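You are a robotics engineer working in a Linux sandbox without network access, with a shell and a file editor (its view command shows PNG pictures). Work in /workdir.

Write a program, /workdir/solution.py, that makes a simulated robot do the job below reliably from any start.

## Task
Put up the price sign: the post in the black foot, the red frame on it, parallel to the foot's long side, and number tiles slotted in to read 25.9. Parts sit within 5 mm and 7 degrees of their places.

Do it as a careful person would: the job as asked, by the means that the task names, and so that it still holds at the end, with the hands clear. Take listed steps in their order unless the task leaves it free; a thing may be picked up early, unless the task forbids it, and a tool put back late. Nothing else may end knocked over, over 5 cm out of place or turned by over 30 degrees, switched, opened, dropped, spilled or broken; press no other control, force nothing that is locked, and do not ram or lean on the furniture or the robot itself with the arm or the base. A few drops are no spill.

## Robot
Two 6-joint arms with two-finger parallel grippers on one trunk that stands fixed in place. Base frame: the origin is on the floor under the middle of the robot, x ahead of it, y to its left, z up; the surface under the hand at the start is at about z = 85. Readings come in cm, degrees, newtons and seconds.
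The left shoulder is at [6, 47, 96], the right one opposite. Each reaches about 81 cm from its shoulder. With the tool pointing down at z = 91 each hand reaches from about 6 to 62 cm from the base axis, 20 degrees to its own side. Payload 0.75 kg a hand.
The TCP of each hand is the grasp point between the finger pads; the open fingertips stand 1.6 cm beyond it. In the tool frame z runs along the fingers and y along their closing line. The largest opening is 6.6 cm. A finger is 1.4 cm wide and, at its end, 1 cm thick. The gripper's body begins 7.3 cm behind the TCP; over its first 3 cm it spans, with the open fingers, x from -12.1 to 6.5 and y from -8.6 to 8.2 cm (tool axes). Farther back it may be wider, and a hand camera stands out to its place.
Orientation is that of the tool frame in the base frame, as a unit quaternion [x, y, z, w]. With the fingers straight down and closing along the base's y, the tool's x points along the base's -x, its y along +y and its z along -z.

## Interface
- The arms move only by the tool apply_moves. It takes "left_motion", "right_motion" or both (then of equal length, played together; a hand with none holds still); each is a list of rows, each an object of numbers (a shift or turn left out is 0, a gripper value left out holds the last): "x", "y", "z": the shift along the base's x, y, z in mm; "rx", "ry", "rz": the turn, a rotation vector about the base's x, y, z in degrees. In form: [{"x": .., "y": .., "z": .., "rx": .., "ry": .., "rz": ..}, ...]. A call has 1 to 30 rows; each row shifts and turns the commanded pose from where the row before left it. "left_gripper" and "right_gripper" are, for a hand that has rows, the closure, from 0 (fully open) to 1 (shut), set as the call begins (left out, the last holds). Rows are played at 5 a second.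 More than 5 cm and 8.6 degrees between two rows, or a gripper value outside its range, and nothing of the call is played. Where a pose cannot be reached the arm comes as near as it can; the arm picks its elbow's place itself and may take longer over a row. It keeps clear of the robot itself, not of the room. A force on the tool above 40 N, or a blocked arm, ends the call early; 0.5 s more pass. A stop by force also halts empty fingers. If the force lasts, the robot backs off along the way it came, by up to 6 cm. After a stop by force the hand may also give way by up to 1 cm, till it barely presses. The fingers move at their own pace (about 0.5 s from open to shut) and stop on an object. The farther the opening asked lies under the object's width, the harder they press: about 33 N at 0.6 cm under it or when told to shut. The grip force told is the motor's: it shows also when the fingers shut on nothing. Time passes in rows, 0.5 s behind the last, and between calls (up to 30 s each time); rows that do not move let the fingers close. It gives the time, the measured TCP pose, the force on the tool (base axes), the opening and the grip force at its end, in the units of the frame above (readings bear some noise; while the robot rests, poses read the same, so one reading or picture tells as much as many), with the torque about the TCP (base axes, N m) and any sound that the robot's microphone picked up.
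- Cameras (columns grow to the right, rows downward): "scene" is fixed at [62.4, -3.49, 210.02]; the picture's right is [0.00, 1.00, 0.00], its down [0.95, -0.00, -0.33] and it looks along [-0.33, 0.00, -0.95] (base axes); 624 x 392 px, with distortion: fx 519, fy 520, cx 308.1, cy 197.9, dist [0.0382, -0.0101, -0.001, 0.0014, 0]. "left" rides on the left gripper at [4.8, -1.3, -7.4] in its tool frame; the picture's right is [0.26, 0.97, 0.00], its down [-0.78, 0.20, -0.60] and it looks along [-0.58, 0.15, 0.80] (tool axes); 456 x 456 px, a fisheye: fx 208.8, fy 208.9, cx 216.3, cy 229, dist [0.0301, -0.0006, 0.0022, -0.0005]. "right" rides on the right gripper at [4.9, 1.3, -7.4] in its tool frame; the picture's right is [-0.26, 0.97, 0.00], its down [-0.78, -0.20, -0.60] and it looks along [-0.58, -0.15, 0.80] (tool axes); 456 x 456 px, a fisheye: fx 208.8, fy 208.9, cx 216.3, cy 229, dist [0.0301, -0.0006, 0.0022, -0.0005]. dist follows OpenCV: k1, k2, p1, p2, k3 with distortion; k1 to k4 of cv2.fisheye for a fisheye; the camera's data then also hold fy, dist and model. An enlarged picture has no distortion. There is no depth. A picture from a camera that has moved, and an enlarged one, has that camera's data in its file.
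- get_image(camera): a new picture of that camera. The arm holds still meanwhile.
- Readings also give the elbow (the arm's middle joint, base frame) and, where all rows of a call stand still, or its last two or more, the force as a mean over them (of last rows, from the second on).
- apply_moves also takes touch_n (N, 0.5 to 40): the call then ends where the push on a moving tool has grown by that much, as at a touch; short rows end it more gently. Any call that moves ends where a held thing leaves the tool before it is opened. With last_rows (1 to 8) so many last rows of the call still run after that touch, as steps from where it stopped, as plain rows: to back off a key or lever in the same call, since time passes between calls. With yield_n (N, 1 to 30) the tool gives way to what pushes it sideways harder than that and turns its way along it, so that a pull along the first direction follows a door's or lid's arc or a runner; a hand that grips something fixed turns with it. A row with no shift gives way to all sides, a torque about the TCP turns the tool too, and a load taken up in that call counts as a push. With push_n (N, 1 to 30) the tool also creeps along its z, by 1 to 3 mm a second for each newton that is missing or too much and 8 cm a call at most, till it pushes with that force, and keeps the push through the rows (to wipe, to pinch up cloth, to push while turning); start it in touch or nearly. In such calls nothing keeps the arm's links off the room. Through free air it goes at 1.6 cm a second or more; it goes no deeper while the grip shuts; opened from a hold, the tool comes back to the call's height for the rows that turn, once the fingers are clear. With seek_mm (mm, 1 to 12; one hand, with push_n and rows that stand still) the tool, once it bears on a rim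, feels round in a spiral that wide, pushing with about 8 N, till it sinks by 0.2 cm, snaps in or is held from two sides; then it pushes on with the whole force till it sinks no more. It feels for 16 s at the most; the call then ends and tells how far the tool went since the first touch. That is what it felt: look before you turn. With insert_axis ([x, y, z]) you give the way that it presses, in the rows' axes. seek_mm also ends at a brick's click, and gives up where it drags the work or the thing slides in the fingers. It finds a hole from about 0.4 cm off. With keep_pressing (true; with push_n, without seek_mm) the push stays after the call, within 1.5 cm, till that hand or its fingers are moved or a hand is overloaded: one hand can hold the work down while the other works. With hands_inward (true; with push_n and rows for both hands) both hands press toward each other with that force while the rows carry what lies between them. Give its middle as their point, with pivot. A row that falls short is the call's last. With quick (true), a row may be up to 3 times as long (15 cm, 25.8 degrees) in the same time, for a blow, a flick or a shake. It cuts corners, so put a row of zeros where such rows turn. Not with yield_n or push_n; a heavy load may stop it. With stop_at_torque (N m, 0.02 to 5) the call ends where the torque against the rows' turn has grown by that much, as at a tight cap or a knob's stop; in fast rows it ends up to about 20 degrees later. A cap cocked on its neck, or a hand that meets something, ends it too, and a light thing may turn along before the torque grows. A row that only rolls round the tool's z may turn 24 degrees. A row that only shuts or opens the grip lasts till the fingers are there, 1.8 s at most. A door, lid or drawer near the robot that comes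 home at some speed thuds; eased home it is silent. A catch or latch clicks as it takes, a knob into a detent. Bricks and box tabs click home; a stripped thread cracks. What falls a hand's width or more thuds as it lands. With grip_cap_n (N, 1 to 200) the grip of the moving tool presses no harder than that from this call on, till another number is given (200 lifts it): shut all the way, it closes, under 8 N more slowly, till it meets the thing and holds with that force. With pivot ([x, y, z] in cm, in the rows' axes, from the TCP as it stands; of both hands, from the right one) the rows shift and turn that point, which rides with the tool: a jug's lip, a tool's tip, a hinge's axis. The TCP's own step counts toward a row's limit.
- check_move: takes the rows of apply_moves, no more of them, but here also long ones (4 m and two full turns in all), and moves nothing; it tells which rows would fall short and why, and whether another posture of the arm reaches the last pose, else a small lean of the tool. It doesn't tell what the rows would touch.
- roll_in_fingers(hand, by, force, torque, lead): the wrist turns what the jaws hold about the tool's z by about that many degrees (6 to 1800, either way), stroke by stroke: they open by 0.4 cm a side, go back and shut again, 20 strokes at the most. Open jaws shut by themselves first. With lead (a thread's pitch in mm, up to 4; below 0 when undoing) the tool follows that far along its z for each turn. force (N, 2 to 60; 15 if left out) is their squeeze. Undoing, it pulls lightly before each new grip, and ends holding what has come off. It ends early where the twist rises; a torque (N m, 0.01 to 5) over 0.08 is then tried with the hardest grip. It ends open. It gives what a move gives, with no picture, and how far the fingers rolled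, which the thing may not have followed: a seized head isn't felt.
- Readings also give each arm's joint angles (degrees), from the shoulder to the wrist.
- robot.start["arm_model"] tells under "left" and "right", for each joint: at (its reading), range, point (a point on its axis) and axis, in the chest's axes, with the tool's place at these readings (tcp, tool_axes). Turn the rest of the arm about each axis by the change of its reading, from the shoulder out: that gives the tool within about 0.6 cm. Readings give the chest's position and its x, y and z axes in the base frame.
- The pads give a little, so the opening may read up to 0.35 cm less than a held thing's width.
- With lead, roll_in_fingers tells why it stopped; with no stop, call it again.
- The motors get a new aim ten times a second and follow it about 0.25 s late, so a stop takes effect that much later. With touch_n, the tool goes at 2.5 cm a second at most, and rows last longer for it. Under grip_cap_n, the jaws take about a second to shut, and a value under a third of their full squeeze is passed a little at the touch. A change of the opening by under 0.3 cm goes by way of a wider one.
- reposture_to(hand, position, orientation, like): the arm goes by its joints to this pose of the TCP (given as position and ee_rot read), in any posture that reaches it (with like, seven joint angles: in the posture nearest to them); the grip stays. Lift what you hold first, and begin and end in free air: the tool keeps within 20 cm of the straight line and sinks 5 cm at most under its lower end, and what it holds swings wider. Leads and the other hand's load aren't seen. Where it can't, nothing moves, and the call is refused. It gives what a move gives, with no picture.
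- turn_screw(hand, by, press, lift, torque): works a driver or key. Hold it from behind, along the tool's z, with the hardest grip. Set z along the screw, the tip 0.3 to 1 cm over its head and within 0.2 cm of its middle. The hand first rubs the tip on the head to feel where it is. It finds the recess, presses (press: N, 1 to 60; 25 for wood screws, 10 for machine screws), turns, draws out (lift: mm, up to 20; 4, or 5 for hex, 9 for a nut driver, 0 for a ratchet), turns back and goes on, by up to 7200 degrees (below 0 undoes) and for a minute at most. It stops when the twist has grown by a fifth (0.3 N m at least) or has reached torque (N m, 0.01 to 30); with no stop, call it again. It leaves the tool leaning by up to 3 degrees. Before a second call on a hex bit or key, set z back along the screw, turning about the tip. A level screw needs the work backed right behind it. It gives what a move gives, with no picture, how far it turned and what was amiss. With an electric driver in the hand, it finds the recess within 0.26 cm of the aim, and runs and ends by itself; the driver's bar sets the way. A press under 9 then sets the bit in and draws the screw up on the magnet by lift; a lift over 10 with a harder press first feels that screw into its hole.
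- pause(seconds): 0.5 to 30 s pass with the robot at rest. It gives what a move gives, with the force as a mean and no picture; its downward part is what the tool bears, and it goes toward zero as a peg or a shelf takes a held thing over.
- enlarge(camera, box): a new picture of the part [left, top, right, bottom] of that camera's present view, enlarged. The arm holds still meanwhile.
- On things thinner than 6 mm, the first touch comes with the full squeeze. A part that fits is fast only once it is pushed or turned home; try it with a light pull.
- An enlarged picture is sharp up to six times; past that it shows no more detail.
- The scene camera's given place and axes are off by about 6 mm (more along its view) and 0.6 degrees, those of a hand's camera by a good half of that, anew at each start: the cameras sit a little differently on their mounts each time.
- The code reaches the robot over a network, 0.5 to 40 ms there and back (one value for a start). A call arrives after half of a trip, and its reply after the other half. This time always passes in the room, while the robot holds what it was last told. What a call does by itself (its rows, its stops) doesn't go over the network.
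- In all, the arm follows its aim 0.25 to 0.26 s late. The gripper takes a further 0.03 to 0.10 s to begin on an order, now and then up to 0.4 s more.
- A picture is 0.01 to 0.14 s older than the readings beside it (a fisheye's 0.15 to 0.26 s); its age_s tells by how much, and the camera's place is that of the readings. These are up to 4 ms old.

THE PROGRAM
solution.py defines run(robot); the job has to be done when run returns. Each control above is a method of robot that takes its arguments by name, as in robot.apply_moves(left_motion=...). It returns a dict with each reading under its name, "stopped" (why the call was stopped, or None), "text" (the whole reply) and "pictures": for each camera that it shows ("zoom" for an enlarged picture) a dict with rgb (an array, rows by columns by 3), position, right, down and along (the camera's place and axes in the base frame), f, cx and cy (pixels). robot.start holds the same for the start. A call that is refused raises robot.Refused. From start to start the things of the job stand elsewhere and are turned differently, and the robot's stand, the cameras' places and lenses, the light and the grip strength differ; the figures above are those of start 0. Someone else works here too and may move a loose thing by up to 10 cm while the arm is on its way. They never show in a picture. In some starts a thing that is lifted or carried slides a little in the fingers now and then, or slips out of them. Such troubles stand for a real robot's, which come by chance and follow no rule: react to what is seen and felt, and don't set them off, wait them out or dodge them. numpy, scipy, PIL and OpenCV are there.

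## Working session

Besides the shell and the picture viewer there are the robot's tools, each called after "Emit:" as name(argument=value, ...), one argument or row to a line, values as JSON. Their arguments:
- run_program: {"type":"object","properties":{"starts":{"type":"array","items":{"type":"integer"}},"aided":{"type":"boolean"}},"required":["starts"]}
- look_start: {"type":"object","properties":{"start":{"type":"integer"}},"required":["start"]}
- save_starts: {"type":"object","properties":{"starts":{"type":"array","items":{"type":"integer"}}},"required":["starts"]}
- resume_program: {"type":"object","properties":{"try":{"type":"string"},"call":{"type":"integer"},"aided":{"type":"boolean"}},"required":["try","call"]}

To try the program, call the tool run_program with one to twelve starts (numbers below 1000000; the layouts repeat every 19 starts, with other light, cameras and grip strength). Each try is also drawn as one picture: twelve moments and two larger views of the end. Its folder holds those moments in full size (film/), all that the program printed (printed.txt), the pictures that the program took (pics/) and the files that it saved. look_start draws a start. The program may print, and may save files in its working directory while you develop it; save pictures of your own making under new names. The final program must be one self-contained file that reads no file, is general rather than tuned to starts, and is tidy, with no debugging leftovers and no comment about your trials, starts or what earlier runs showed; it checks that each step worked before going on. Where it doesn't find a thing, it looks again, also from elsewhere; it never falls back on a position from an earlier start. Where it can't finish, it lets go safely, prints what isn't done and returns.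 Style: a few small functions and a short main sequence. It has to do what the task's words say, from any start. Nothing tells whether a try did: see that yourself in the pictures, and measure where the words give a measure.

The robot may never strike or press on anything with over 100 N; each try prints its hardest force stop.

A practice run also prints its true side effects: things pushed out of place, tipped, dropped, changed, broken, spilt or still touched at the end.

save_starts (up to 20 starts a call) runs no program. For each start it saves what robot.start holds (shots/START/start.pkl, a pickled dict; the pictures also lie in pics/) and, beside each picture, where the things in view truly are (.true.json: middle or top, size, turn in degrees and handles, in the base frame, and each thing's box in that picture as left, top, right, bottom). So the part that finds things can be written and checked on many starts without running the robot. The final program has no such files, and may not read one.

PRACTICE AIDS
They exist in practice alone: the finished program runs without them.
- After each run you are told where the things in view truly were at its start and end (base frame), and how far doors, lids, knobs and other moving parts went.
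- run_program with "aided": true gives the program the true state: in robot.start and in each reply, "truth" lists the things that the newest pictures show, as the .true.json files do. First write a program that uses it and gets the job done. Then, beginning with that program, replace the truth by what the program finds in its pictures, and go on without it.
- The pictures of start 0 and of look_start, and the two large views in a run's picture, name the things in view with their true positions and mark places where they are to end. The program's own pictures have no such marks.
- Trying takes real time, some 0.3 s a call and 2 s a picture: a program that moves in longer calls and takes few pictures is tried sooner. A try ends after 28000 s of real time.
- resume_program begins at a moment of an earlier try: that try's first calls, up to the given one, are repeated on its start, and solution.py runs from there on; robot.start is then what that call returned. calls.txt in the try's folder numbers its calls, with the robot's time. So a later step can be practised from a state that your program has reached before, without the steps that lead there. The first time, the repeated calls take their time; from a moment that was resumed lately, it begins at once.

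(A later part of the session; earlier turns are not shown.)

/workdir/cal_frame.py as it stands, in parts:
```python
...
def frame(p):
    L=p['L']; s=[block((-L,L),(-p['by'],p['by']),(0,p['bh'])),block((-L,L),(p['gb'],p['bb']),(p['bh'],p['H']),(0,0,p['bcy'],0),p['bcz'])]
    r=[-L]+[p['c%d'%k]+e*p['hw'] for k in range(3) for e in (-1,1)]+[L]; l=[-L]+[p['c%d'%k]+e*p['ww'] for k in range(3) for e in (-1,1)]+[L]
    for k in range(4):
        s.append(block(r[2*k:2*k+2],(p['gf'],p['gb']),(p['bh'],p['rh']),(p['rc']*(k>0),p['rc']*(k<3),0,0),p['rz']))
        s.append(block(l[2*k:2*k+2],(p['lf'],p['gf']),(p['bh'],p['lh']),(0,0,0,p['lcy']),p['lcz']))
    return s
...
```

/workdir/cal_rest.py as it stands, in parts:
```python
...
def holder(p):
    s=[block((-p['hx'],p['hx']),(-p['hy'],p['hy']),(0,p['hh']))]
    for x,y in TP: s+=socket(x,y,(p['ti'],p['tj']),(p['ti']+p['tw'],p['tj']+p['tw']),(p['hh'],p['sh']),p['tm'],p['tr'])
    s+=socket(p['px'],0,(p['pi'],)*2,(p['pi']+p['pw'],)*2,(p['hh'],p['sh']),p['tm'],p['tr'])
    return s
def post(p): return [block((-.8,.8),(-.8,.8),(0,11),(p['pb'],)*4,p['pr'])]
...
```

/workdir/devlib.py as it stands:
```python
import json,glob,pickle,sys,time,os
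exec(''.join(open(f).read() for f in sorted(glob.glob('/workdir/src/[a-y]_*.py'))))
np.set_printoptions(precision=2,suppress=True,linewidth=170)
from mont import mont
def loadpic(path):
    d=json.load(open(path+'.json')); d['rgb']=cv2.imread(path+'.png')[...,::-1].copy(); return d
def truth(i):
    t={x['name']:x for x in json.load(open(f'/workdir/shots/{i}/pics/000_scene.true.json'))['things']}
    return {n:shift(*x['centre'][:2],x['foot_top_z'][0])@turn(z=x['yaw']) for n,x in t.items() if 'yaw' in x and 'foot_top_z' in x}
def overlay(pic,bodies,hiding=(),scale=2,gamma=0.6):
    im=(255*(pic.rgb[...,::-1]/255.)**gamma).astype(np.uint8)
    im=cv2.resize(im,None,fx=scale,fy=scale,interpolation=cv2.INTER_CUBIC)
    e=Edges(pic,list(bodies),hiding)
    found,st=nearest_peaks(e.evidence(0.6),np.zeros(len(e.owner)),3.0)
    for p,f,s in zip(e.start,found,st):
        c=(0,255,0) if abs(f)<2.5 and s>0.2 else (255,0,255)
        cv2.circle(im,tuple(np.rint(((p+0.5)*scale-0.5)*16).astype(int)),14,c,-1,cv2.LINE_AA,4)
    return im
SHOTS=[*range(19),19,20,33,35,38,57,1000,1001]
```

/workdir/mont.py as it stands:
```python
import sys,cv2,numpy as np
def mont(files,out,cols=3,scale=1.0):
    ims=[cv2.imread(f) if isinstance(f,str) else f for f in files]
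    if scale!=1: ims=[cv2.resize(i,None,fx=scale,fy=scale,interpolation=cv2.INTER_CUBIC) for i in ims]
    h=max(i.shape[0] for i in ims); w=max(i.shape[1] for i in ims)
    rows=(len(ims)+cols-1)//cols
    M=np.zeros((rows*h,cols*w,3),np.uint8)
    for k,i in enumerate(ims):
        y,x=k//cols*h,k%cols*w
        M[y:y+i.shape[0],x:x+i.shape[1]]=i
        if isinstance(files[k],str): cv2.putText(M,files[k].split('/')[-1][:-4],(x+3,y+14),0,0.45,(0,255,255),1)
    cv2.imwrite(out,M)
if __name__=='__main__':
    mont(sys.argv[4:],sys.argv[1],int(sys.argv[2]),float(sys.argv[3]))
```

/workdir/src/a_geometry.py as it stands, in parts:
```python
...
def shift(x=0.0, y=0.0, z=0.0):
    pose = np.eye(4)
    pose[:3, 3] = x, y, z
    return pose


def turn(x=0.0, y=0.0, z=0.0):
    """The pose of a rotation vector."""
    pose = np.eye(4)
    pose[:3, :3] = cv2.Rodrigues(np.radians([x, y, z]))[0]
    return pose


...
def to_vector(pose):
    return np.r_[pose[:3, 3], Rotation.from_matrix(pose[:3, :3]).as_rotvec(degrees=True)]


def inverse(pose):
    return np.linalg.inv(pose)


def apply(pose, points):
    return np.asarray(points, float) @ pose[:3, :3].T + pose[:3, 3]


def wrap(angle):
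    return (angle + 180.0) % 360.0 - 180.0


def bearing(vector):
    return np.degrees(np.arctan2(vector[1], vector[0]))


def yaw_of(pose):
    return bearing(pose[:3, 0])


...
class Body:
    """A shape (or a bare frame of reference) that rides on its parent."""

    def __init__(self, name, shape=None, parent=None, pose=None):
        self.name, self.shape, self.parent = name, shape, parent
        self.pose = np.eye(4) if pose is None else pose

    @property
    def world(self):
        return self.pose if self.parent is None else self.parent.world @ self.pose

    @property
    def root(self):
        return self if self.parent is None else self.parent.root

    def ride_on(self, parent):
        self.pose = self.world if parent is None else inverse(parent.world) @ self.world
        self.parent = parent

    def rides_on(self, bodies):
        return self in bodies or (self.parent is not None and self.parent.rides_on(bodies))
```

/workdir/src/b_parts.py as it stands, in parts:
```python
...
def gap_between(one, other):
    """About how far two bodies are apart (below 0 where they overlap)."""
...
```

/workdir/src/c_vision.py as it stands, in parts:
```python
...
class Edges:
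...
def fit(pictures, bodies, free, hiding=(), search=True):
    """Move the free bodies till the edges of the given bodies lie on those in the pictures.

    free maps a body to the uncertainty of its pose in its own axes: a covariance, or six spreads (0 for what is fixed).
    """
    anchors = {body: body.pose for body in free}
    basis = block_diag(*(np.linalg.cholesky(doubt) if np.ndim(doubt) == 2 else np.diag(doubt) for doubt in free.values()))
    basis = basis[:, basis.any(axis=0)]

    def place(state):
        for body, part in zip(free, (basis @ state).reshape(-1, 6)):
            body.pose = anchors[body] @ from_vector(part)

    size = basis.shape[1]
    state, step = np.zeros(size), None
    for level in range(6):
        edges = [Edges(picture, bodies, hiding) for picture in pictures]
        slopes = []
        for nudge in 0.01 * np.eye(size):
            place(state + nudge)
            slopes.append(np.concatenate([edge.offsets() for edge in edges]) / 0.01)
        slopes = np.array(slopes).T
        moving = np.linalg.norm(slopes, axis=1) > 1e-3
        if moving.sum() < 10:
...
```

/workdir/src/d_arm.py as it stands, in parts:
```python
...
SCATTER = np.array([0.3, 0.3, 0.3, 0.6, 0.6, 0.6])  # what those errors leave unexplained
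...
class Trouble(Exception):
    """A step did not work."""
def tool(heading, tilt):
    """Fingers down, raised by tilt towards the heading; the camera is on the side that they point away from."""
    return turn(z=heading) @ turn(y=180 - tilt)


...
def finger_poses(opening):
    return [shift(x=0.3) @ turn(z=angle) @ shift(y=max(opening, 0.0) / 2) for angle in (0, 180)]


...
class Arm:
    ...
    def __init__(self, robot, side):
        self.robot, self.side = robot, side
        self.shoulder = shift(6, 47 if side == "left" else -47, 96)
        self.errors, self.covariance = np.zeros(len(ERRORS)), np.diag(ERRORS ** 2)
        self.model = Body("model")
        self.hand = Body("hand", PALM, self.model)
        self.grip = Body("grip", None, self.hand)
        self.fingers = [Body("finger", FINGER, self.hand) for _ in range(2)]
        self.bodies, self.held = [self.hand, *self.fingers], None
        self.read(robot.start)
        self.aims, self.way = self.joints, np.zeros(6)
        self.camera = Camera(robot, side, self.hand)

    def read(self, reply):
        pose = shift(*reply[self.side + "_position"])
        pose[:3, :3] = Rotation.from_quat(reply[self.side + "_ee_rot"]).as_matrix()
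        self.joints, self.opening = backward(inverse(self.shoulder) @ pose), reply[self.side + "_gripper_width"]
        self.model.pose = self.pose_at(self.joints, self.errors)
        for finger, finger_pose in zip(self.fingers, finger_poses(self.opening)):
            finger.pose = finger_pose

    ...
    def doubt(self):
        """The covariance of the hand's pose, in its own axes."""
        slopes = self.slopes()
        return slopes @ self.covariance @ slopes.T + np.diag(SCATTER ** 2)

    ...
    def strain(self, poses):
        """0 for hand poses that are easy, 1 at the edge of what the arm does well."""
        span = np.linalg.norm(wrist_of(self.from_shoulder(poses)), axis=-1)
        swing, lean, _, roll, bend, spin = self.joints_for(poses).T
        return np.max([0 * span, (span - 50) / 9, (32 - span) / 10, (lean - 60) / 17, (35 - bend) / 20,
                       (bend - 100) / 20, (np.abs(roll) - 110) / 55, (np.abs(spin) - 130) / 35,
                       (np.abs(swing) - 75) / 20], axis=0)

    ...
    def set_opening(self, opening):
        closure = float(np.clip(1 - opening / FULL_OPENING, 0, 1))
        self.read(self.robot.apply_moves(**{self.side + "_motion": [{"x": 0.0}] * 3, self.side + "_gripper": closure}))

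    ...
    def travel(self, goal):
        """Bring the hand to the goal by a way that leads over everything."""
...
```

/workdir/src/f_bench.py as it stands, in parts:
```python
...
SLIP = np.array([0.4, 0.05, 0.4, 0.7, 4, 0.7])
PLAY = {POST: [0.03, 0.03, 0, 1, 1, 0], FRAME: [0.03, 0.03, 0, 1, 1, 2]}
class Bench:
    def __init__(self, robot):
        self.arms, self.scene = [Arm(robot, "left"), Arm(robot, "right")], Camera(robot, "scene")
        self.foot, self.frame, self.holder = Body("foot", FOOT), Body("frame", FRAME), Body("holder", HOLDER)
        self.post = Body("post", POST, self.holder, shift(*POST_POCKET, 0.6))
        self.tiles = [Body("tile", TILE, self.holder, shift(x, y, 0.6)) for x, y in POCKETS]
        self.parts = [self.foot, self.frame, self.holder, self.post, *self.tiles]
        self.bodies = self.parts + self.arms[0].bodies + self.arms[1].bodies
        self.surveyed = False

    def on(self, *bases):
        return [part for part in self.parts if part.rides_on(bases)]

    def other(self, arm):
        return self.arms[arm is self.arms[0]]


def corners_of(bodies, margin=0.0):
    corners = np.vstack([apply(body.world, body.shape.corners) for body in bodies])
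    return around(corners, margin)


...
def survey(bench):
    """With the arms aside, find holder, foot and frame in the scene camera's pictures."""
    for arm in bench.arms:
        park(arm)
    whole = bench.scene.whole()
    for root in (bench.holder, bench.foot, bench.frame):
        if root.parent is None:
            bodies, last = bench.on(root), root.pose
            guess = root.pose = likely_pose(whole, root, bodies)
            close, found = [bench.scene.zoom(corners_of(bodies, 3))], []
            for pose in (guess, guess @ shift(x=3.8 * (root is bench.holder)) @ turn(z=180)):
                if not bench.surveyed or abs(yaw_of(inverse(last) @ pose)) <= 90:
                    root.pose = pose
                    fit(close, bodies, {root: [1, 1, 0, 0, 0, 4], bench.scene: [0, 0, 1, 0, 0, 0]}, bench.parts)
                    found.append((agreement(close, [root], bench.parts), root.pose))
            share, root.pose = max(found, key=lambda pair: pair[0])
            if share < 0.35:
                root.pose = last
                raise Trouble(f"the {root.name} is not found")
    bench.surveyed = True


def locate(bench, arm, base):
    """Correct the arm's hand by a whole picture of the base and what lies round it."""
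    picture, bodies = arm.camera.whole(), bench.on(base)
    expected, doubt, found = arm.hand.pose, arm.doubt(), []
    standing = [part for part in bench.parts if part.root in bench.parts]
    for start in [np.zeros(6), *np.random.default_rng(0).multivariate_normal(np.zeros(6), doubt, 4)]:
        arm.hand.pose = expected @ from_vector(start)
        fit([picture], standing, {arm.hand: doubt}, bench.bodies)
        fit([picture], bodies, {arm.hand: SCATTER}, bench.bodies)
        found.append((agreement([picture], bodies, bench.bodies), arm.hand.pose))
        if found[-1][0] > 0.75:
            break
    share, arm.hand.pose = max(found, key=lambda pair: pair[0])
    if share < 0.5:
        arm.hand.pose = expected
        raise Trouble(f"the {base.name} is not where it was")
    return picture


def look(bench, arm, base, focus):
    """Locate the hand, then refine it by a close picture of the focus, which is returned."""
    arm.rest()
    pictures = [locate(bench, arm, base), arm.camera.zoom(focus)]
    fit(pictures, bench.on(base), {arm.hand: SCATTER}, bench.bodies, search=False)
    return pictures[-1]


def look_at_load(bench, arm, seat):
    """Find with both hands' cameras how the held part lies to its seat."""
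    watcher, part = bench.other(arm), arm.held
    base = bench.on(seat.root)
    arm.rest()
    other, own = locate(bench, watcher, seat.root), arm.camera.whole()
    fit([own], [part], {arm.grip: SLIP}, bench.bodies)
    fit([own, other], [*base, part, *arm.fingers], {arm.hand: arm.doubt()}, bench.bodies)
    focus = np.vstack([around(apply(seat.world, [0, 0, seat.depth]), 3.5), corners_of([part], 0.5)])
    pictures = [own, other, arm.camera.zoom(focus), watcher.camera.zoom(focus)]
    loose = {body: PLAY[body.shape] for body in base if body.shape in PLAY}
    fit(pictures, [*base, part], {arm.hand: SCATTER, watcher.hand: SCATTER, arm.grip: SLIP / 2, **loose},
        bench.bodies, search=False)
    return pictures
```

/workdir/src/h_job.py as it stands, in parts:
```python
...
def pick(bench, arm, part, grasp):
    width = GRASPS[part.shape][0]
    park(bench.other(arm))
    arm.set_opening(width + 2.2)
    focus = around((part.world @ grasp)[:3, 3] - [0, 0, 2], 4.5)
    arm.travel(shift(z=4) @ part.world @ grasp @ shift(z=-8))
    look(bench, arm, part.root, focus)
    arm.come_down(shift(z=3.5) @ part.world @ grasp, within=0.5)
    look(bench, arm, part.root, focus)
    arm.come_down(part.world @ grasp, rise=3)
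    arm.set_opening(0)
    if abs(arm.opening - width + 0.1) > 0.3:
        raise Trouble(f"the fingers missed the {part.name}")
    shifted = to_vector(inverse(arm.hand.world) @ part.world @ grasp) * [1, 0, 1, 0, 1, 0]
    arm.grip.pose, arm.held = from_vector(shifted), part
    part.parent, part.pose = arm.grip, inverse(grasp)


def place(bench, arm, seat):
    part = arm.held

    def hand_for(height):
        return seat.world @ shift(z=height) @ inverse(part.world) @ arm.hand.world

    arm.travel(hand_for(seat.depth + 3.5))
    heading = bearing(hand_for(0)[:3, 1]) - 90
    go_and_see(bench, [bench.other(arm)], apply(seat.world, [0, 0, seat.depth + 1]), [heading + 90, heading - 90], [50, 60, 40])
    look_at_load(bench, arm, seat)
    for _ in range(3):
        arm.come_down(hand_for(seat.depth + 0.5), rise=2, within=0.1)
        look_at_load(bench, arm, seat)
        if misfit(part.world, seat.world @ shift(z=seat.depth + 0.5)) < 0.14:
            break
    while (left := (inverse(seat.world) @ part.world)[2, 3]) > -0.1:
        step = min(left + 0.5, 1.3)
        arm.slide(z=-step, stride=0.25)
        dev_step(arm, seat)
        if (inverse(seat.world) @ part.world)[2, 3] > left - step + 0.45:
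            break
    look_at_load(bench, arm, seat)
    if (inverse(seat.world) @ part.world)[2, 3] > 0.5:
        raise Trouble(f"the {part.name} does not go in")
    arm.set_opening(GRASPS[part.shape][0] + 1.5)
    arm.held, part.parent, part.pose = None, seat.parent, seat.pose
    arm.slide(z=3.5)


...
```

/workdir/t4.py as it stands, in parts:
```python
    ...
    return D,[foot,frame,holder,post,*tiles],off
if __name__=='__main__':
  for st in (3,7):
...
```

View /workdir/tmp/m.png

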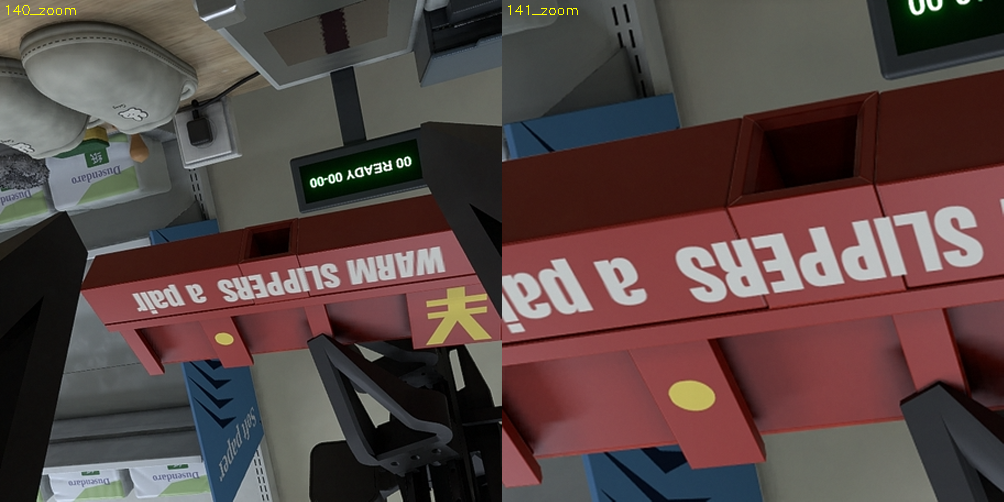

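```bash
cd /workdir; python - <<'EOF'
s=open('src/a_geometry.py').read()
s=s.replace('''    """A shape (or a bare frame of reference) that rides on its parent."""

    def __init__(self, name, shape=None, parent=None, pose=None):
        self.name, self.shape, self.parent = name, shape, parent
        self.pose = np.eye(4) if pose is None else pose
''','''    """A shape (or a bare frame of reference) that rides on its parent; home, if set, is its likeliest pose."""

    def __init__(self, name, shape=None, parent=None, pose=None, home=None):
        self.name, self.shape, self.parent, self.home = name, shape, parent, home
        self.pose = np.eye(4) if pose is None else pose
''')
open('src/a_geometry.py','w').write(s)
s=open('src/c_vision.py').read()
s=s.replace("anchors = {body: body.pose for body in free}","anchors = {body: body.pose if body.home is None else body.home for body in free}")
s=s.replace('''    state, step = np.zeros(size), None
''','''    state = np.linalg.pinv(basis) @ np.concatenate([to_vector(inverse(anchors[body]) @ body.pose) for body in free])
    step = None
    place(state)
''')
open('src/c_vision.py','w').write(s)
s=open('src/d_arm.py').read()
s=s.replace('self.hand = Body("hand", PALM, self.model)','self.hand = Body("hand", PALM, self.model, home=np.eye(4))')
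open('src/d_arm.py','w').write(s)
s=open('src/f_bench.py').read()
s=s.replace("fit([picture], bodies, {arm.hand: SCATTER}, bench.bodies)","fit([picture], bodies, {arm.hand: doubt}, bench.bodies, search=False)")
s=s.replace("fit(pictures, bench.on(base), {arm.hand: SCATTER}","fit(pictures, bench.on(base), {arm.hand: arm.doubt()}")
s=s.replace("{arm.hand: SCATTER, watcher.hand: SCATTER, arm.grip: SLIP / 2, **loose},","{arm.hand: arm.doubt(), watcher.hand: watcher.doubt(), arm.grip: SLIP, **loose},")
s=s.replace("loose = {body: PLAY[body.shape] for body in base if body.shape in PLAY}","loose = {body: PLAY[body.shape] for body in base if body.shape in PLAY and bench.frame in base}")
open('src/f_bench.py','w').write(s)
s=open('src/h_job.py').read()
s=s.replace("    arm.held, part.parent, part.pose = None, seat.parent, seat.pose\n","    arm.held, part.parent, part.pose, part.home = None, seat.parent, seat.pose, seat.pose\n")
s=s.replace("    part.parent, part.pose = arm.grip, inverse(grasp)\n","    part.parent, part.pose, part.home = arm.grip, inverse(grasp), None\n")
s=s.replace("    if (inverse(seat.world) @ part.world)[2, 3] > 0.5:","    if (inverse(seat.world) @ part.world)[2, 3] > 1.0:")
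open('src/h_job.py','w').write(s)
EOF
./build.sh hooks.py
```

```text
(no output)
```

Emit:
run_program(
  starts=[0],
  aided=true,
)

```text
start 0: the program ran to its end; ended at 302 s after 156 calls; force stops 0; side effects: sign is still touched; picture: runs/021_start0/film.png
truly, at the start (base frame, cm): sign foot middle [33.4, 2.4, 86.9], turned 90.0 degrees; sign post middle [31.7, -12.1, 91.1], turned -72.0 degrees; price frame middle [36.3, 19.0, 88.8], turned 3.0 degrees; number two tile middle [34.5, -30.1, 88.9], turned -72.0 degrees; number five tile middle [36.0, -16.6, 88.9], turned -72.0 degrees; number nine tile middle [39.8, -28.4, 88.9], turned -72.0 degrees; number eight tile middle [30.7, -18.3, 88.9], turned -72.0 degrees; number one tile middle [32.6, -24.2, 88.9], turned -72.0 degrees; number four tile middle [37.9, -22.5, 88.9], turned -72.0 degrees; tile holder middle [34.7, -21.5, 86.2], turned -72.0 degrees; power switch middle [52.7, 20.5, 90.0], turned to 10.0 degrees (shut -10.0, open 10.0); clear key middle [57.5, 18.0, 89.9], slid to -0.0 (shut 0.0, open 0.3); print key middle [57.5, 23.0, 89.9], slid to -0.0 (shut 0.0, open 0.3); price station middle [66.5, 11.5, 95.7], turned -90.0 degrees; left bench drawer middle [42.2, -21.2, 69.1], slid to 0.0 (shut 0.0, open 38.0); right-foot cream plush mule middle [67.0, -17.6, 88.8], turned -87.0 degrees
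truly, at the end (base frame, cm): sign foot middle [33.4, 2.4, 86.9], turned 90.0 degrees; sign post middle [33.3, 2.4, 91.7], turned 0.0 degrees; price frame middle [33.3, 2.3, 98.7], turned -90.0 degrees; number two tile middle [33.3, 5.6, 102.9], turned -90.0 degrees; number five tile middle [36.0, -16.6, 88.9], turned -72.0 degrees; number nine tile middle [39.8, -28.4, 88.9], turned -72.0 degrees; number eight tile middle [30.7, -18.4, 88.9], turned -72.0 degrees; power switch middle [52.7, 20.5, 90.0], turned to 10.0 degrees (shut -10.0, open 10.0); clear key middle [57.5, 18.0, 89.9], slid to -0.0 (shut 0.0, open 0.3); number four tile middle [37.9, -22.5, 88.9], turned -72.0 degrees; tile holder middle [34.6, -21.5, 86.2], turned -72.0 degrees; number one tile middle [32.6, -24.3, 88.9], turned -72.0 degrees; print key middle [57.5, 23.0, 89.9], slid to -0.0 (shut 0.0, open 0.3); price station middle [66.5, 11.5, 95.7], turned -90.0 degrees; right-foot cream plush mule middle [67.0, -17.6, 88.8], turned -87.0 degrees
truly, parts that move: power switch turns from -10 (shut) to 10 (open) degrees: 10 at the start, 10 to 10 on the way, 10 at the end; clear key slides from 0 (shut) to 3 (open) mm: -0 at the start, -0 to -0 on the way, -0 at the end; print key slides from 0 (shut) to 3 (open) mm: -0 at the start, -0 to -0 on the way, -0 at the end; left bench drawer slides from 0 (shut) to 380 (open) mm: 0 at the start, 0 to 0 on the way, 0 at the end; printer lid turns from 0 (shut) to 105 (open) degrees: -0 at the start, -0 to -0 on the way, -0 at the end
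TROUBLE the tile does not go in
```

```bash
cd /workdir; cat runs/021_start0/log.txt | tail -n +17 | grep -v " look \| opening"
```

```text
[49 102s]   see left aside 9 tilt 40 dist 26 strain 0.88
[54 103s] load post o09 off [-0.49 -0.15  3.32 -0.49  2.27  1.05] grip [ 0.15 -0.00  0.07 -0.47  0.13 -0.17] true-est [0.00 0.13 0.09] yaw -0 tilts 2 0
[54 103s]      hands [-0.02 -0.13  0.04 -0.09  0.20  0.37] [ 0.07  0.40  0.16 -0.63  0.76 -0.00] 0.93/0.94 0.98/0.72 0.60/0.82 0.90/0.78
[59 121s]   down right calls 5 [-0.05 -0.01 -0.07] 0.06
[64 122s] load post o10 off [-0.03  0.01  0.59  0.18 -0.98 -0.03] grip [ 0.16 -0.00  0.04 -0.48 -0.37 -0.13] true-est [ 0.01  0.07 -0.19] yaw 0 tilts 1 0
[64 122s]      hands [-0.13  0.01 -0.11  0.32  0.53 -0.15] [ 0.10  0.35  0.19 -0.42  0.72 -0.13] 1.00/0.92 0.98/0.64 0.99/0.93 0.87/0.94
[65 127s]   step [ 0.06  0.18  2.16  0.67 -1.26  0.34] F [1.6, 1.9, 3.6]
[66 129s]   step [ 0.04  0.19  0.85  0.67 -1.20  0.21] F [1.5, 2.5, 4.4]
[67 131s]   step [ 0.06  0.31  0.11  1.10 -1.28  0.20] F [2.0, 1.4, 10.4]
[72 132s] load post o11 off [ 0.03  0.05 -2.77 -0.58 -1.30 -0.40] grip [ 0.17 -0.00  0.00 -0.64  2.13  0.64] true-est [-0.01  0.00  0.17] yaw 0 tilts 1 0
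[72 132s]      hands [-0.03  0.08  0.18  0.82 -0.28 -0.47] [ 0.09  0.54 -0.09  0.03  0.85 -0.08] 0.62/0.97 0.95/0.82 0.20/0.93 0.94/0.85
[74 140s] GRASP frame left [-1.10  0.00  6.30] heading 0 tilt 30 effort 0.33
[81 159s]   down left calls 1 [-0.20  0.13 -0.10] 0.25
[85 165s]   down left calls 1 [-0.00 -0.04 -0.02] 0.04
[90 183s]   see right aside 9 tilt 61 dist 16 strain 0.92
[95 184s] load frame o14 off [-0.52 -0.44  2.43 -2.47  1.04 -1.16] grip [0.12 0.01 0.10 0.62 0.23 0.05] true-est [ 0.08 -0.05 -0.17] yaw 0 tilts 3 0
[95 184s]      hands [ 0.09 -0.19 -0.31 -0.19 -0.30  0.14] [ 0.28  0.01 -0.26 -0.13 -0.71  0.27] 0.97/0.96 0.93/0.86 0.64/0.94 0.74/0.98
[101 204s]   down left calls 6 [-0.04 -0.01  0.00] 0.04
[106 205s] load frame o15 off [-0.06 -0.06  0.48  0.24  0.07 -0.15] grip [ 0.12 -0.01  0.09  0.77  0.32  0.07] true-est [ 0.17 -0.06 -0.13] yaw 0 tilts 0 0
[106 205s]      hands [ 0.13 -0.22 -0.33 -0.33 -0.33  0.26] [ 0.53  0.08 -0.21  0.12 -0.43 -0.15] 1.00/0.92 0.96/0.99 0.51/0.93 0.89/0.97
[107 211s]   step [-0.09  0.02  1.55  0.35  0.14 -0.28] F [0.1, -0.4, 3.0]
[108 213s]   step [-0.05  0.02  0.30  0.31 -0.05 -0.22] F [0.7, -0.4, 1.9]
[109 215s]   step [ 0.18  0.12  0.03  0.35 -0.74  0.11] F [2.6, -2.3, 9.9]
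[114 216s] load frame o16 off [ 0.11  0.21 -2.34 -0.51 -1.45  0.09] grip [ 0.11 -0.01  0.08  0.91  0.39  0.03] true-est [-0.15 -0.09 -0.11] yaw -0 tilts 1 2
[114 216s]      hands [ 0.32 -0.02 -0.32  0.27 -1.10 -0.13] [ 0.55  0.34 -0.01  0.46 -0.21 -0.80] 0.95/0.97 0.94/0.90 0.62/0.95 0.85/0.98
[116 224s] GRASP tile right [0.60 0.00 5.70] heading -180 tilt 50 effort 0.59
[124 248s]   down right calls 1 [-0.21 -0.04  0.30] 0.23
[128 254s]   down right calls 1 [-0.07 -0.06  0.06] 0.09
[133 269s]   see left aside 41 tilt 60 dist 16 strain 0.31
[138 270s] load tile o19 off [-0.10 -0.27  3.58 -2.16 -0.30  2.50] grip [ 0.01  0.00  0.04 -1.29 -0.30 -0.64] true-est [-0.06 -0.00 -0.02] yaw -1 tilts 2 0
[138 270s]      hands [-0.12  0.16 -0.25 -0.26  0.31 -0.06] [ 0.14  0.26  0.14 -0.03  0.11 -0.25] 0.92/0.98 0.92/0.86 0.87/0.95 1.00/0.90
[143 288s]   down right calls 5 [ 0.03 -0.08  0.04] 0.08
[148 289s] load tile o20 off [ 0.08  0.09  0.55  0.10 -0.12 -0.47] grip [-0.02 -0.01  0.06 -1.04 -0.09 -0.25] true-est [-0.06 -0.07  0.00] yaw 0 tilts 1 0
[148 289s]      hands [-0.11  0.09 -0.27 -0.30  0.19  0.15] [ 0.35  0.16  0.22 -0.08  0.42 -0.04] 0.88/0.95 0.86/0.85 0.84/0.94 1.00/1.00
[149 295s]   step [ 0.06  0.02  4.12  0.14  0.04 -0.38] F [6.5, 8.0, 3.8]
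[150 297s]   step [ 0.17 -0.08  2.73  0.15  0.02 -0.36] F [5.6, 9.5, 2.2]
[151 299s]   step [ 0.19 -0.01  1.92  0.45  0.15 -0.49] F [4.5, 5.7, 2.4]
[156 300s] load tile o21 off [ 0.10 -0.01 -2.84  0.56 -1.17 -0.16] grip [-0.02  0.01  0.03 -0.85  0.48 -0.54] true-est [-0.07  0.06 -0.13] yaw 0 tilts 1 0
[156 300s]      hands [-0.16  0.14 -0.18  0.38  0.46  0.09] [ 0.33  0.14  0.29 -0.11  0.67 -0.02] 0.85/0.70 0.83/0.60 0.93/0.97 0.80/0.68
[156 300s] TROUBLE the tile does not go in
```

```bash
cd /workdir; python mont.py tmp/m.png 1 0.8 runs/021_start0/o21*.jpg
```

```text
(no output)
```

View /workdir/tmp/m.png

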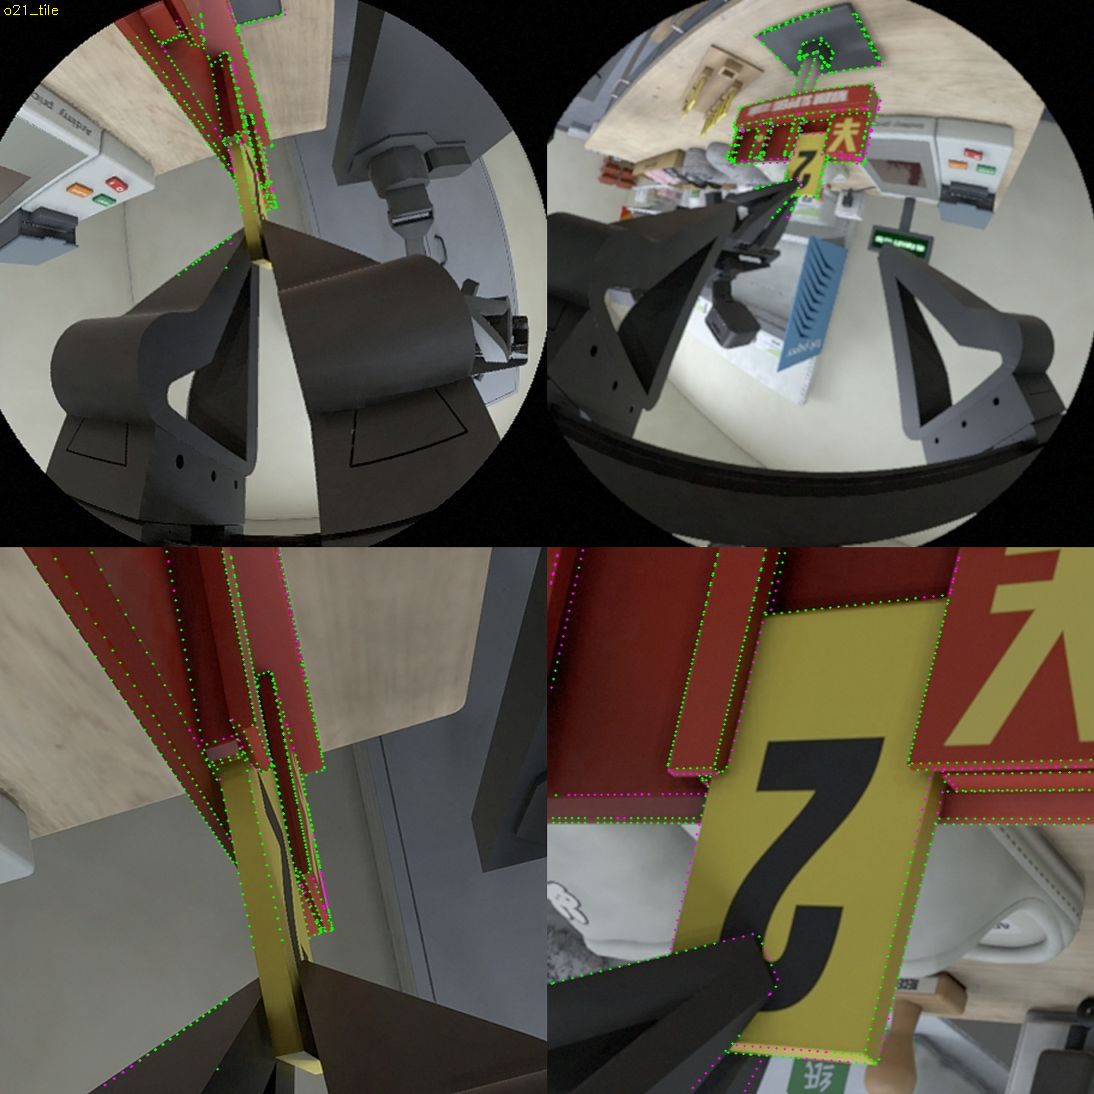

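```bash
cd /workdir; cat > src/g_plan.py <<'EOF'


# ---------------------------------------------------------------- choosing grasps, viewpoints and the foot's place

def pinches(spots, tilts):
    """Hand poses, in a part's axes, whose pads meet at the spots (x, z, heading)."""
    return np.array([shift(x, 0, z) @ tool(heading, tilt) @ shift(-0.3, 0, -0.9)
                     for x, z, heading in spots for tilt in tilts])


SIDES = (0, 90, 180, 270)
WIDTHS = {FOOT: 2.7, POST: 1.6, FRAME: 1.15, TILE: 0.4}
GRASPS = {FOOT: pinches([(0, 2.8, heading) for heading in SIDES], range(0, 50, 5)),
          POST: pinches([(0, 9.6, heading) for heading in SIDES], range(20, 65, 5)),
          FRAME: pinches([(x, 6.3, heading) for x in (-7.1, -1.1, 3.66, 8.2) for heading in (0, 180)], range(0, 75, 5)),
          TILE: pinches([(-0.6, 5.7, 0), (0.6, 5.7, 180)], range(10, 55, 5))}


class Seat(Body):
    """Where a part belongs; it goes in by depth."""

    def __init__(self, parent, pose, depth):
        super().__init__("seat", None, parent, pose)
        self.depth = depth

    def take(self, part):
        part.parent, part.pose, part.home = self.parent, self.pose, self.pose


def seats_of(bench, part):
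    """The seats that would do for a part: the post fits four ways round."""
    if part is bench.post:
        return [Seat(bench.foot, shift(z=1.2) @ turn(z=side), 2.6) for side in SIDES]
    if part is bench.frame:
        return [Seat(bench.post, turn(z=bench.facing - yaw_of(bench.post.pose)) @ shift(z=8.65), 2.35)]
    return [Seat(bench.frame, shift(SLOTS[bench.digits.index(part)], 0, 3), 4.7)]


def next_part(bench):
    """The post, the frame, then the tiles from the far end, so that the hand need not reach over one."""
    def nearness(tile):
        arm = min(bench.arms, key=lambda arm: np.linalg.norm((arm.shoulder - bench.holder.world)[:3, 3]))
        return -np.linalg.norm((arm.shoulder - seats_of(bench, tile)[0].world)[:3, 3])

    order = [bench.post, bench.frame, *sorted(bench.digits, key=nearness)]
    return next((part for part in order if part.root is not bench.foot), None)


def hand_at(pose, opening):
    palm = Body("hand", PALM, pose=pose)
    return [palm] + [Body("finger", FINGER, palm, finger) for finger in finger_poses(opening)]


def fits(bench, part, pose, grasp):
    """Whether there is room for a hand that holds the part at that pose."""
    palm, *fingers = hand_at(pose @ grasp, WIDTHS[part.shape] + 1.5)
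    others = [other for other in bench.parts if not other.rides_on([part])]
    x, _, z = corners_of([palm]).T
    return ((z > BENCH + np.where(x > bench.clear_to, 10, 3)).all()
            and all(gap_between(palm, other) > 0.35 for other in [Body("part", part.shape, pose=pose), *others])
            and all(gap_between(finger, other) > 0.05 for finger in fingers for other in others))


def efforts(bench, part, seat):
    """For each arm and grasp, how hard it is to take the part up and to bring it to the seat."""
    grasps, lift = GRASPS[part.shape], 4 * (seat.depth > 0)
    stations = np.array([part.world, shift(z=lift) @ part.world, seat.world, shift(z=seat.depth + lift / 2) @ seat.world])
    poses = (stations[:, None] @ grasps).reshape(-1, 4, 4)
    price = 0.004 * np.abs(np.degrees(np.arccos(-grasps[:, 2, 2])) - 30) + 0.02 * np.abs(grasps[:, 0, 3])
    return np.array([np.maximum(arm.strain(poses).reshape(4, -1).max(axis=0), 0.3) + price for arm in bench.arms])


def choose_grasp(bench, part, seats, limit=1.35):
    """The easiest way to bring a part to a seat with room for the hand: its effort, arm, grasp and seat."""
    table, grasps = np.array([efforts(bench, part, seat) for seat in seats]), GRASPS[part.shape]
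    for seat, arm, grasp in zip(*np.unravel_index(np.argsort(table, axis=None), table.shape)):
        if table[seat, arm, grasp] > limit:
            break
        if all(fits(bench, part, pose, grasps[grasp]) for pose in (part.world, seats[seat].world)):
            return table[seat, arm, grasp], bench.arms[arm], grasps[grasp], seats[seat]
    raise Trouble(f"no hand can bring the {part.name} to its place")


def rehearse(bench, place, limit):
    """The greatest effort in building the sign with the foot brought to that place."""
    before, worst = [(part, part.parent, part.pose, part.home) for part in bench.parts], 0.0
    try:
        if place is not None:
            worst = choose_grasp(bench, bench.foot, [Seat(None, place, 0)], limit)[0]
            bench.foot.pose = place
        while part := next_part(bench):
            effort, _, _, seat = choose_grasp(bench, part, seats_of(bench, part), limit)
            worst = max(worst, effort)
            seat.take(part)
        return worst
    except Trouble:
        return np.inf
    finally:
        for part, part.parent, part.pose, part.home in before:
            pass


def way_is_free(bench, move, angle):
    """Whether the foot can slide and turn that much without touching anything or leaving the cleared stretch."""
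    for share in (0.25, 0.5, 0.75, 1.0):
        foot = Body("foot", FOOT, pose=shift(*(share * move)) @ bench.foot.pose @ turn(z=share * angle))
        x = corners_of([foot])[:, 0]
        if (x.min() < bench.clear_from - 1 or x.max() > bench.clear_to + 1 or
                any(gap_between(foot, other) < 0.8 for other in (bench.holder, bench.frame) if other.parent is None)):
            return False
    return True


def plan_sign(bench):
    """Choose the sign's facing, and a better place for the foot (or None) if the arms would not reach well."""
    options = [(0.0, None)]
    for distance, heading, angle in itertools.product((0, 4, 8, 12), range(90, 271, 30), (0, 13, 26, 45, 65)):
        for angle in {angle, -angle} if distance or (angle and heading == 90) else ():
            move = distance * turn(z=heading)[:3, 0]
            if way_is_free(bench, move, angle):
                price = 0.2 + distance / 100 + abs(angle) / 500 + 0.2 * (distance > 4 or abs(angle) > 26)
                options.append((price, shift(*move) @ bench.foot.pose @ turn(z=angle)))
    best = (2.0, None, None)
    for price, place in sorted(options, key=lambda option: option[0]):
        for bench.facing in (0, 180):
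            if price + 0.6 < best[0]:
                cost = price + max(rehearse(bench, place, min(best[0] - price, 1.35)), 0.6)
                best = min(best, (cost, bench.facing, place), key=lambda option: option[0])
    if best[1] is None:
        raise Trouble("the arms cannot reach the sign")
    _, bench.facing, place = best
    return place


def go_and_see(bench, arms, point, headings, tilts):
    """Bring a hand to look at the point, about along one of the headings, clear of the parts and the other hand."""
    options = []
    for heading, aside, tilt, distance in itertools.product(headings, range(-60, 61, 10), tilts, (16, 21, 26)):
        pose = shift(*point) @ tool(heading + aside, tilt) @ shift(z=-distance)
        options += [(max(arm.strain(pose), 0.5) ** 2 + (aside / 50) ** 2 + distance / 30, arm, pose) for arm in arms]
    for _, arm, pose in sorted(options, key=lambda option: option[0]):
        hand = hand_at(pose, FULL_OPENING)
        if (corners_of(hand)[:, 2].min() > BENCH + 12 and
                all(gap_between(a, b) > 4 for a in hand for b in bench.parts + bench.other(arm).bodies)):
            arm.set_opening(FULL_OPENING)
            arm.travel(pose)
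            return arm
    raise Trouble("there is no place to look from")
EOF
python - <<'EOF'
s=open('/workdir/src/f_bench.py').read()
s=s.replace("        self.surveyed = False\n","        self.surveyed, self.digits, self.facing = False, [], None\n        self.clear_from, self.clear_to = np.inf, -np.inf  # the stretch of x in which the parts have been seen to stand\n")
s=s.replace("    bench.surveyed = True\n","""            x = corners_of([root])[:, 0]
            bench.clear_from, bench.clear_to = min(bench.clear_from, x.min()), max(bench.clear_to, x.max())
    bench.surveyed = True
""")
open('/workdir/src/f_bench.py','w').write(s)
EOF
cat > t6.py <<'EOF'
from devlib import *
class FakeRobot:
    def __init__(s,i): s.start=pickle.load(open(f'/workdir/shots/{i}/start.pkl','rb'))
def fake_bench(i):
    b=Bench(FakeRobot(i)); T=truth(i)
    b.foot.pose,b.frame.pose,b.holder.pose=T['sign foot'],T['price frame'],T['sign post']@shift(9.9,0,-0.6)
    x=corners_of(b.parts)[:,0]; b.clear_from,b.clear_to=x.min(),x.max(); b.digits=[b.tiles[k] for k in (2,3,5)]
    return b
def show(b,place):
    out=[]
    if place is not None:
        e,a,g,s=choose_grasp(b,b.foot,[Seat(None,place,0)]); out.append('foot %s %.2f'%(a.side[0],e)); b.foot.pose=place
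    while p:=next_part(b):
        e,a,g,s=choose_grasp(b,p,seats_of(b,p)); s.take(p)
        out.append('%s %s %.2f x%.0f h%.0f t%.0f'%(p.name if p not in b.digits else '259'[b.digits.index(p)],a.side[0],e,apply(g,[.3,0,.9])[0],wrap(bearing(g[:3,1])-90),np.degrees(np.arccos(-g[2,2]))))
    return ' | '.join(out)
if __name__=='__main__':
  for i in map(int,sys.argv[1:]) if sys.argv[1:] else range(19):
    b=fake_bench(i); t=time.time(); f=b.foot.pose
    try: place=plan_sign(b)
    except Trouble as e: print(i,e); continue
    print(i,'%.0fs'%(time.time()-t),b.facing,'-' if place is None else ((place-f)[:2,3].round().tolist(),round(yaw_of(inverse(f)@place))),show(b,place))
EOF
python t6.py
```

```text
0 1s 180 - post r 0.32 x0 h90 t35 | frame l 0.33 x-1 h0 t30 | 2 r 0.78 x1 h-180 t40 | 5 r 0.45 x1 h-180 t40 | 9 r 0.58 x1 h-180 t25
1 2s 180 ([0.0, 0.0], 26) foot l 0.30 | post r 0.30 x0 h90 t30 | frame l 0.55 x-7 h0 t55 | 2 r 0.57 x1 h-180 t45 | 5 r 0.37 x1 h-180 t40 | 9 r 0.32 x1 h-180 t30
2 1s 180 ([-2.0, -3.0], 0) foot l 0.34 | post r 0.30 x0 h90 t30 | frame l 0.54 x-7 h0 t30 | 2 r 0.55 x1 h-180 t40 | 5 r 0.36 x1 h-180 t40 | 9 r 0.38 x1 h-180 t25
3 1s 180 - post r 0.30 x0 h90 t30 | frame r 0.41 x-1 h0 t50 | 9 r 0.36 x-1 h0 t40 | 5 r 0.50 x-1 h0 t25 | 2 r 0.32 x-1 h0 t30
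4 9s 0 ([-2.0, -3.0], 13) foot r 0.34 | post r 0.30 x0 h90 t30 | frame l 0.71 x-7 h0 t50 | 9 r 0.88 x-1 h0 t40 | 5 r 0.81 x-1 h0 t35 | 2 r 0.64 x-1 h0 t40
5 2s 0 ([0.0, -4.0], 13) foot l 0.30 | post r 0.30 x0 h90 t30 | frame r 0.51 x8 h-180 t25 | 2 r 0.36 x1 h-180 t40 | 5 r 0.47 x1 h-180 t25 | 9 r 0.33 x1 h-180 t25
6 8s 0 ([-2.0, -3.0], -26) foot l 0.30 | post r 0.34 x0 h90 t40 | frame l 0.99 x-1 h-180 t35 | 9 r 1.25 x-1 h0 t40 | 5 r 1.14 x-1 h0 t30 | 2 r 0.42 x-1 h0 t40
7 4s 180 ([0.0, 0.0], 65) foot l 0.32 | post r 0.32 x0 h90 t35 | frame r 0.38 x4 h-180 t30 | 2 r 0.47 x1 h-180 t50 | 5 r 0.44 x1 h-180 t40 | 9 r 0.34 x1 h-180 t35
8 8s 180 ([-4.0, 0.0], 0) foot l 0.30 | post r 0.40 x0 h90 t55 | frame l 1.05 x4 h0 t25 | 2 r 1.14 x1 h-180 t50 | 5 r 1.10 x1 h-180 t40 | 9 r 0.42 x1 h-180 t50
9 2s 0 ([0.0, -4.0], -26) foot l 0.30 | post r 0.30 x0 h90 t30 | frame r 0.40 x4 h-180 t35 | 2 r 0.73 x1 h-180 t40 | 5 r 0.36 x1 h-180 t40 | 9 r 0.46 x1 h-180 t25
10 6s 180 ([0.0, 0.0], -65) foot l 0.57 | post r 0.32 x0 h90 t35 | frame l 0.39 x-1 h0 t40 | 2 r 0.56 x1 h-180 t50 | 5 r 0.53 x1 h-180 t40 | 9 r 0.34 x1 h-180 t35
11 4s 0 - post r 0.32 x0 h90 t35 | frame l 1.02 x8 h-180 t35 | 9 r 1.21 x-1 h0 t40 | 5 r 1.33 x-1 h0 t25 | 2 r 0.80 x-1 h0 t40
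12 1s 0 - post r 0.30 x0 h90 t30 | frame r 0.84 x8 h-180 t65 | 2 r 0.38 x1 h-180 t45 | 5 r 0.34 x1 h-180 t35 | 9 r 0.32 x1 h-180 t30
13 2s 0 ([0.0, 0.0], 26) foot l 0.30 | post l 0.35 x0 h0 t40 | frame l 1.30 x8 h0 t0 | 2 r 1.35 x1 h-180 t40 | 5 r 1.21 x1 h-180 t35 | 9 r 1.20 x1 h-180 t25
14 the arms cannot reach the sign
15 3s 0 ([0.0, 0.0], 26) foot l 0.59 | post r 0.40 x0 h90 t55 | frame l 1.12 x4 h-180 t45 | 2 r 1.04 x1 h-180 t50 | 5 r 1.03 x1 h-180 t40 | 9 r 0.76 x1 h-180 t40
16 9s 180 ([-3.0, -2.0], 45) foot r 0.35 | post r 0.36 x0 h90 t45 | frame l 0.81 x-7 h0 t65 | 2 r 0.89 x1 h-180 t50 | 5 r 0.86 x1 h-180 t40 | 9 r 0.38 x1 h-180 t45
17 4s 180 ([-3.0, -2.0], 13) foot r 0.30 | post r 0.30 x0 h90 t30 | frame l 0.75 x4 h-180 t65 | 2 r 0.58 x1 h-180 t50 | 5 r 0.62 x1 h-180 t40 | 9 r 0.45 x1 h-180 t40
18 2s 0 ([0.0, -4.0], 0) foot l 0.30 | post r 0.30 x0 h90 t30 | frame l 0.76 x4 h-180 t65 | 2 r 0.63 x1 h-180 t50 | 5 r 0.67 x1 h-180 t40 | 9 r 0.51 x1 h-180 t40
```

```bash
cd /workdir; cat > t7.py <<'EOF'
from t6 import *
def why(bench, part, pose, grasp):
    palm, *fingers = hand_at(pose @ grasp, WIDTHS[part.shape] + 1.5)
    others = [other for other in bench.parts if not other.rides_on([part])]
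    x, _, z = corners_of([palm]).T; r=[]
    if not (z > BENCH + np.where(x > bench.clear_to, 10, 3)).all(): r.append('floor')
    r+=['P:%s%s(%.1f)'%(o.name,bench.tiles.index(o) if o in bench.tiles else '',g) for o in [Body("part", part.shape, pose=pose), *others] if (g:=gap_between(palm,o))<=0.35]
    r+=['F:%s%s(%.1f)'%(o.name,bench.tiles.index(o) if o in bench.tiles else '',g) for o in others if (g:=min(gap_between(f,o) for f in fingers))<=0.05]
    return r
i,facing=int(sys.argv[1]),int(sys.argv[2]); b=fake_bench(i); b.facing=facing
if len(sys.argv)>3: b.foot.pose=shift(float(sys.argv[3]),float(sys.argv[4]))@b.foot.pose@turn(z=float(sys.argv[5]))
while p:=next_part(b):
    seats=seats_of(b,p); table=np.array([efforts(b,p,s) for s in seats]); G=GRASPS[p.shape]; n=0
    for s,a,k in zip(*np.unravel_index(np.argsort(table,axis=None),table.shape)):
        g=G[k]; w=why(b,p,p.world,g),why(b,p,seats[s].world,g); n+=1
        if n<4 or not any(w): print(p.name,b.tiles.index(p) if p in b.tiles else '',b.arms[a].side[0],'%.2f'%table[s,a,k],'x%.0f h%.0f t%.0f'%(apply(g,[.3,0,.9])[0],wrap(bearing(g[:3,1])-90),np.degrees(np.arccos(-g[2,2]))),w,'strain %.2f %.2f'%(b.arms[a].strain(p.world@g),b.arms[a].strain(seats[s].world@g)))
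        if not any(w): break
    seats[s].take(p)
EOF
for a in "13 0 0 0 26" "13 180 0 0 26" "6 180" "11 180"; do echo $a; python t7.py $a | cut -c1-170; done
```

```text
13 0 0 0 26
post  l 0.35 x0 h0 t40 ([], []) strain 0.13 0.00
frame  l 1.30 x8 h0 t0 ([], []) strain 0.06 0.77
tile 2 r 1.09 x1 h-180 t50 (['floor'], []) strain 0.00 0.67
tile 2 r 1.22 x1 h-180 t45 (['floor'], []) strain 0.00 0.81
tile 2 r 1.35 x1 h-180 t40 ([], []) strain 0.00 0.95
tile 3 r 0.84 x1 h-180 t50 (['floor', 'P:tile5(-0.8)'], []) strain 0.00 0.41
tile 3 r 0.96 x1 h-180 t45 (['floor', 'P:tile5(-0.2)'], []) strain 0.00 0.54
tile 3 r 1.08 x1 h-180 t40 (['floor'], []) strain 0.00 0.68
tile 3 r 1.21 x1 h-180 t35 ([], []) strain 0.00 0.82
tile 5 r 0.58 x1 h-180 t50 (['floor'], []) strain 0.00 0.14
tile 5 r 0.70 x1 h-180 t45 (['floor'], []) strain 0.00 0.26
tile 5 r 0.81 x1 h-180 t40 (['floor'], []) strain 0.00 0.39
tile 5 r 1.20 x1 h-180 t25 ([], []) strain 0.00 0.79
13 180 0 0 26
post  l 0.35 x0 h0 t40 ([], []) strain 0.13 0.00
frame  l 0.83 x-1 h0 t35 ([], []) strain 0.78 0.53
tile 5 r 1.27 x-1 h0 t50 (['floor', 'P:tile3(-0.8)'], []) strain 0.24 0.86
tile 5 r 1.40 x-1 h0 t45 (['floor', 'P:tile3(-0.2)'], []) strain 0.19 1.00
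tile 5 r 1.53 x-1 h0 t40 ([], []) strain 0.13 1.15
tile 3 l 0.88 x-1 h0 t50 (['floor', 'P:frame(-3.1)'], []) strain 0.32 0.44
tile 3 l 0.94 x-1 h0 t45 (['floor', 'P:frame(-1.5)'], []) strain 0.47 0.52
tile 3 l 1.00 x-1 h0 t40 (['P:frame(-0.1)'], []) strain 0.63 0.59
tile 3 l 1.06 x-1 h0 t35 ([], []) strain 0.80 0.66
tile 2 r 0.73 x-1 h0 t50 (['P:tile0(-0.8)'], []) strain 0.24 0.29
tile 2 r 0.84 x-1 h0 t45 (['P:tile0(-0.2)'], []) strain 0.21 0.41
tile 2 r 0.96 x-1 h0 t40 ([], []) strain 0.18 0.55
6 180
post  l 0.39 x0 h0 t40 ([], []) strain 0.19 0.00
frame  l 0.99 x-7 h-180 t0 ([], []) strain 0.00 0.48
tile 2 r 1.00 x1 h-180 t50 (['floor'], []) strain 0.00 0.57
tile 2 r 1.17 x1 h-180 t45 (['floor'], []) strain 0.00 0.76
tile 2 r 1.34 x1 h-180 t40 (['floor'], []) strain 0.00 0.95
tile 2 r 1.91 x1 h-180 t25 ([], []) strain 0.00 1.54
tile 3 r 0.58 x1 h-180 t50 (['floor', 'P:tile5(-0.8)'], []) strain 0.00 0.13
tile 3 l 0.59 x-1 h0 t45 (['P:frame(-1.7)'], []) strain 0.41 0.10
tile 3 l 0.75 x-1 h0 t40 (['P:frame(-1.7)'], []) strain 0.58 0.20
tile 3 r 0.93 x1 h-180 t40 ([], []) strain 0.00 0.51
tile 5 r 0.38 x1 h-180 t45 (['floor'], []) strain 0.09 0.00
tile 5 r 0.40 x1 h-180 t50 (['floor'], []) strain 0.11 0.25
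tile 5 r 0.47 x1 h-180 t40 (['floor'], []) strain 0.07 0.02
tile 5 r 1.04 x1 h-180 t25 ([], []) strain 0.02 0.61
11 180
post  r 0.32 x0 h90 t35 ([], []) strain 0.00 0.08
frame  l 1.77 x-1 h0 t25 ([], []) strain 1.56 1.53
tile 2 r 0.86 x1 h-180 t50 ([], []) strain 0.00 0.42
tile 3 r 0.69 x1 h-180 t50 (['floor', 'P:tile5(-0.8)'], []) strain 0.00 0.24
tile 3 r 0.78 x1 h-180 t45 (['floor', 'P:tile5(-0.2)'], []) strain 0.00 0.35
tile 3 r 0.88 x1 h-180 t40 ([], []) strain 0.00 0.46
tile 5 r 0.53 x1 h-180 t50 ([], []) strain 0.00 0.08
```

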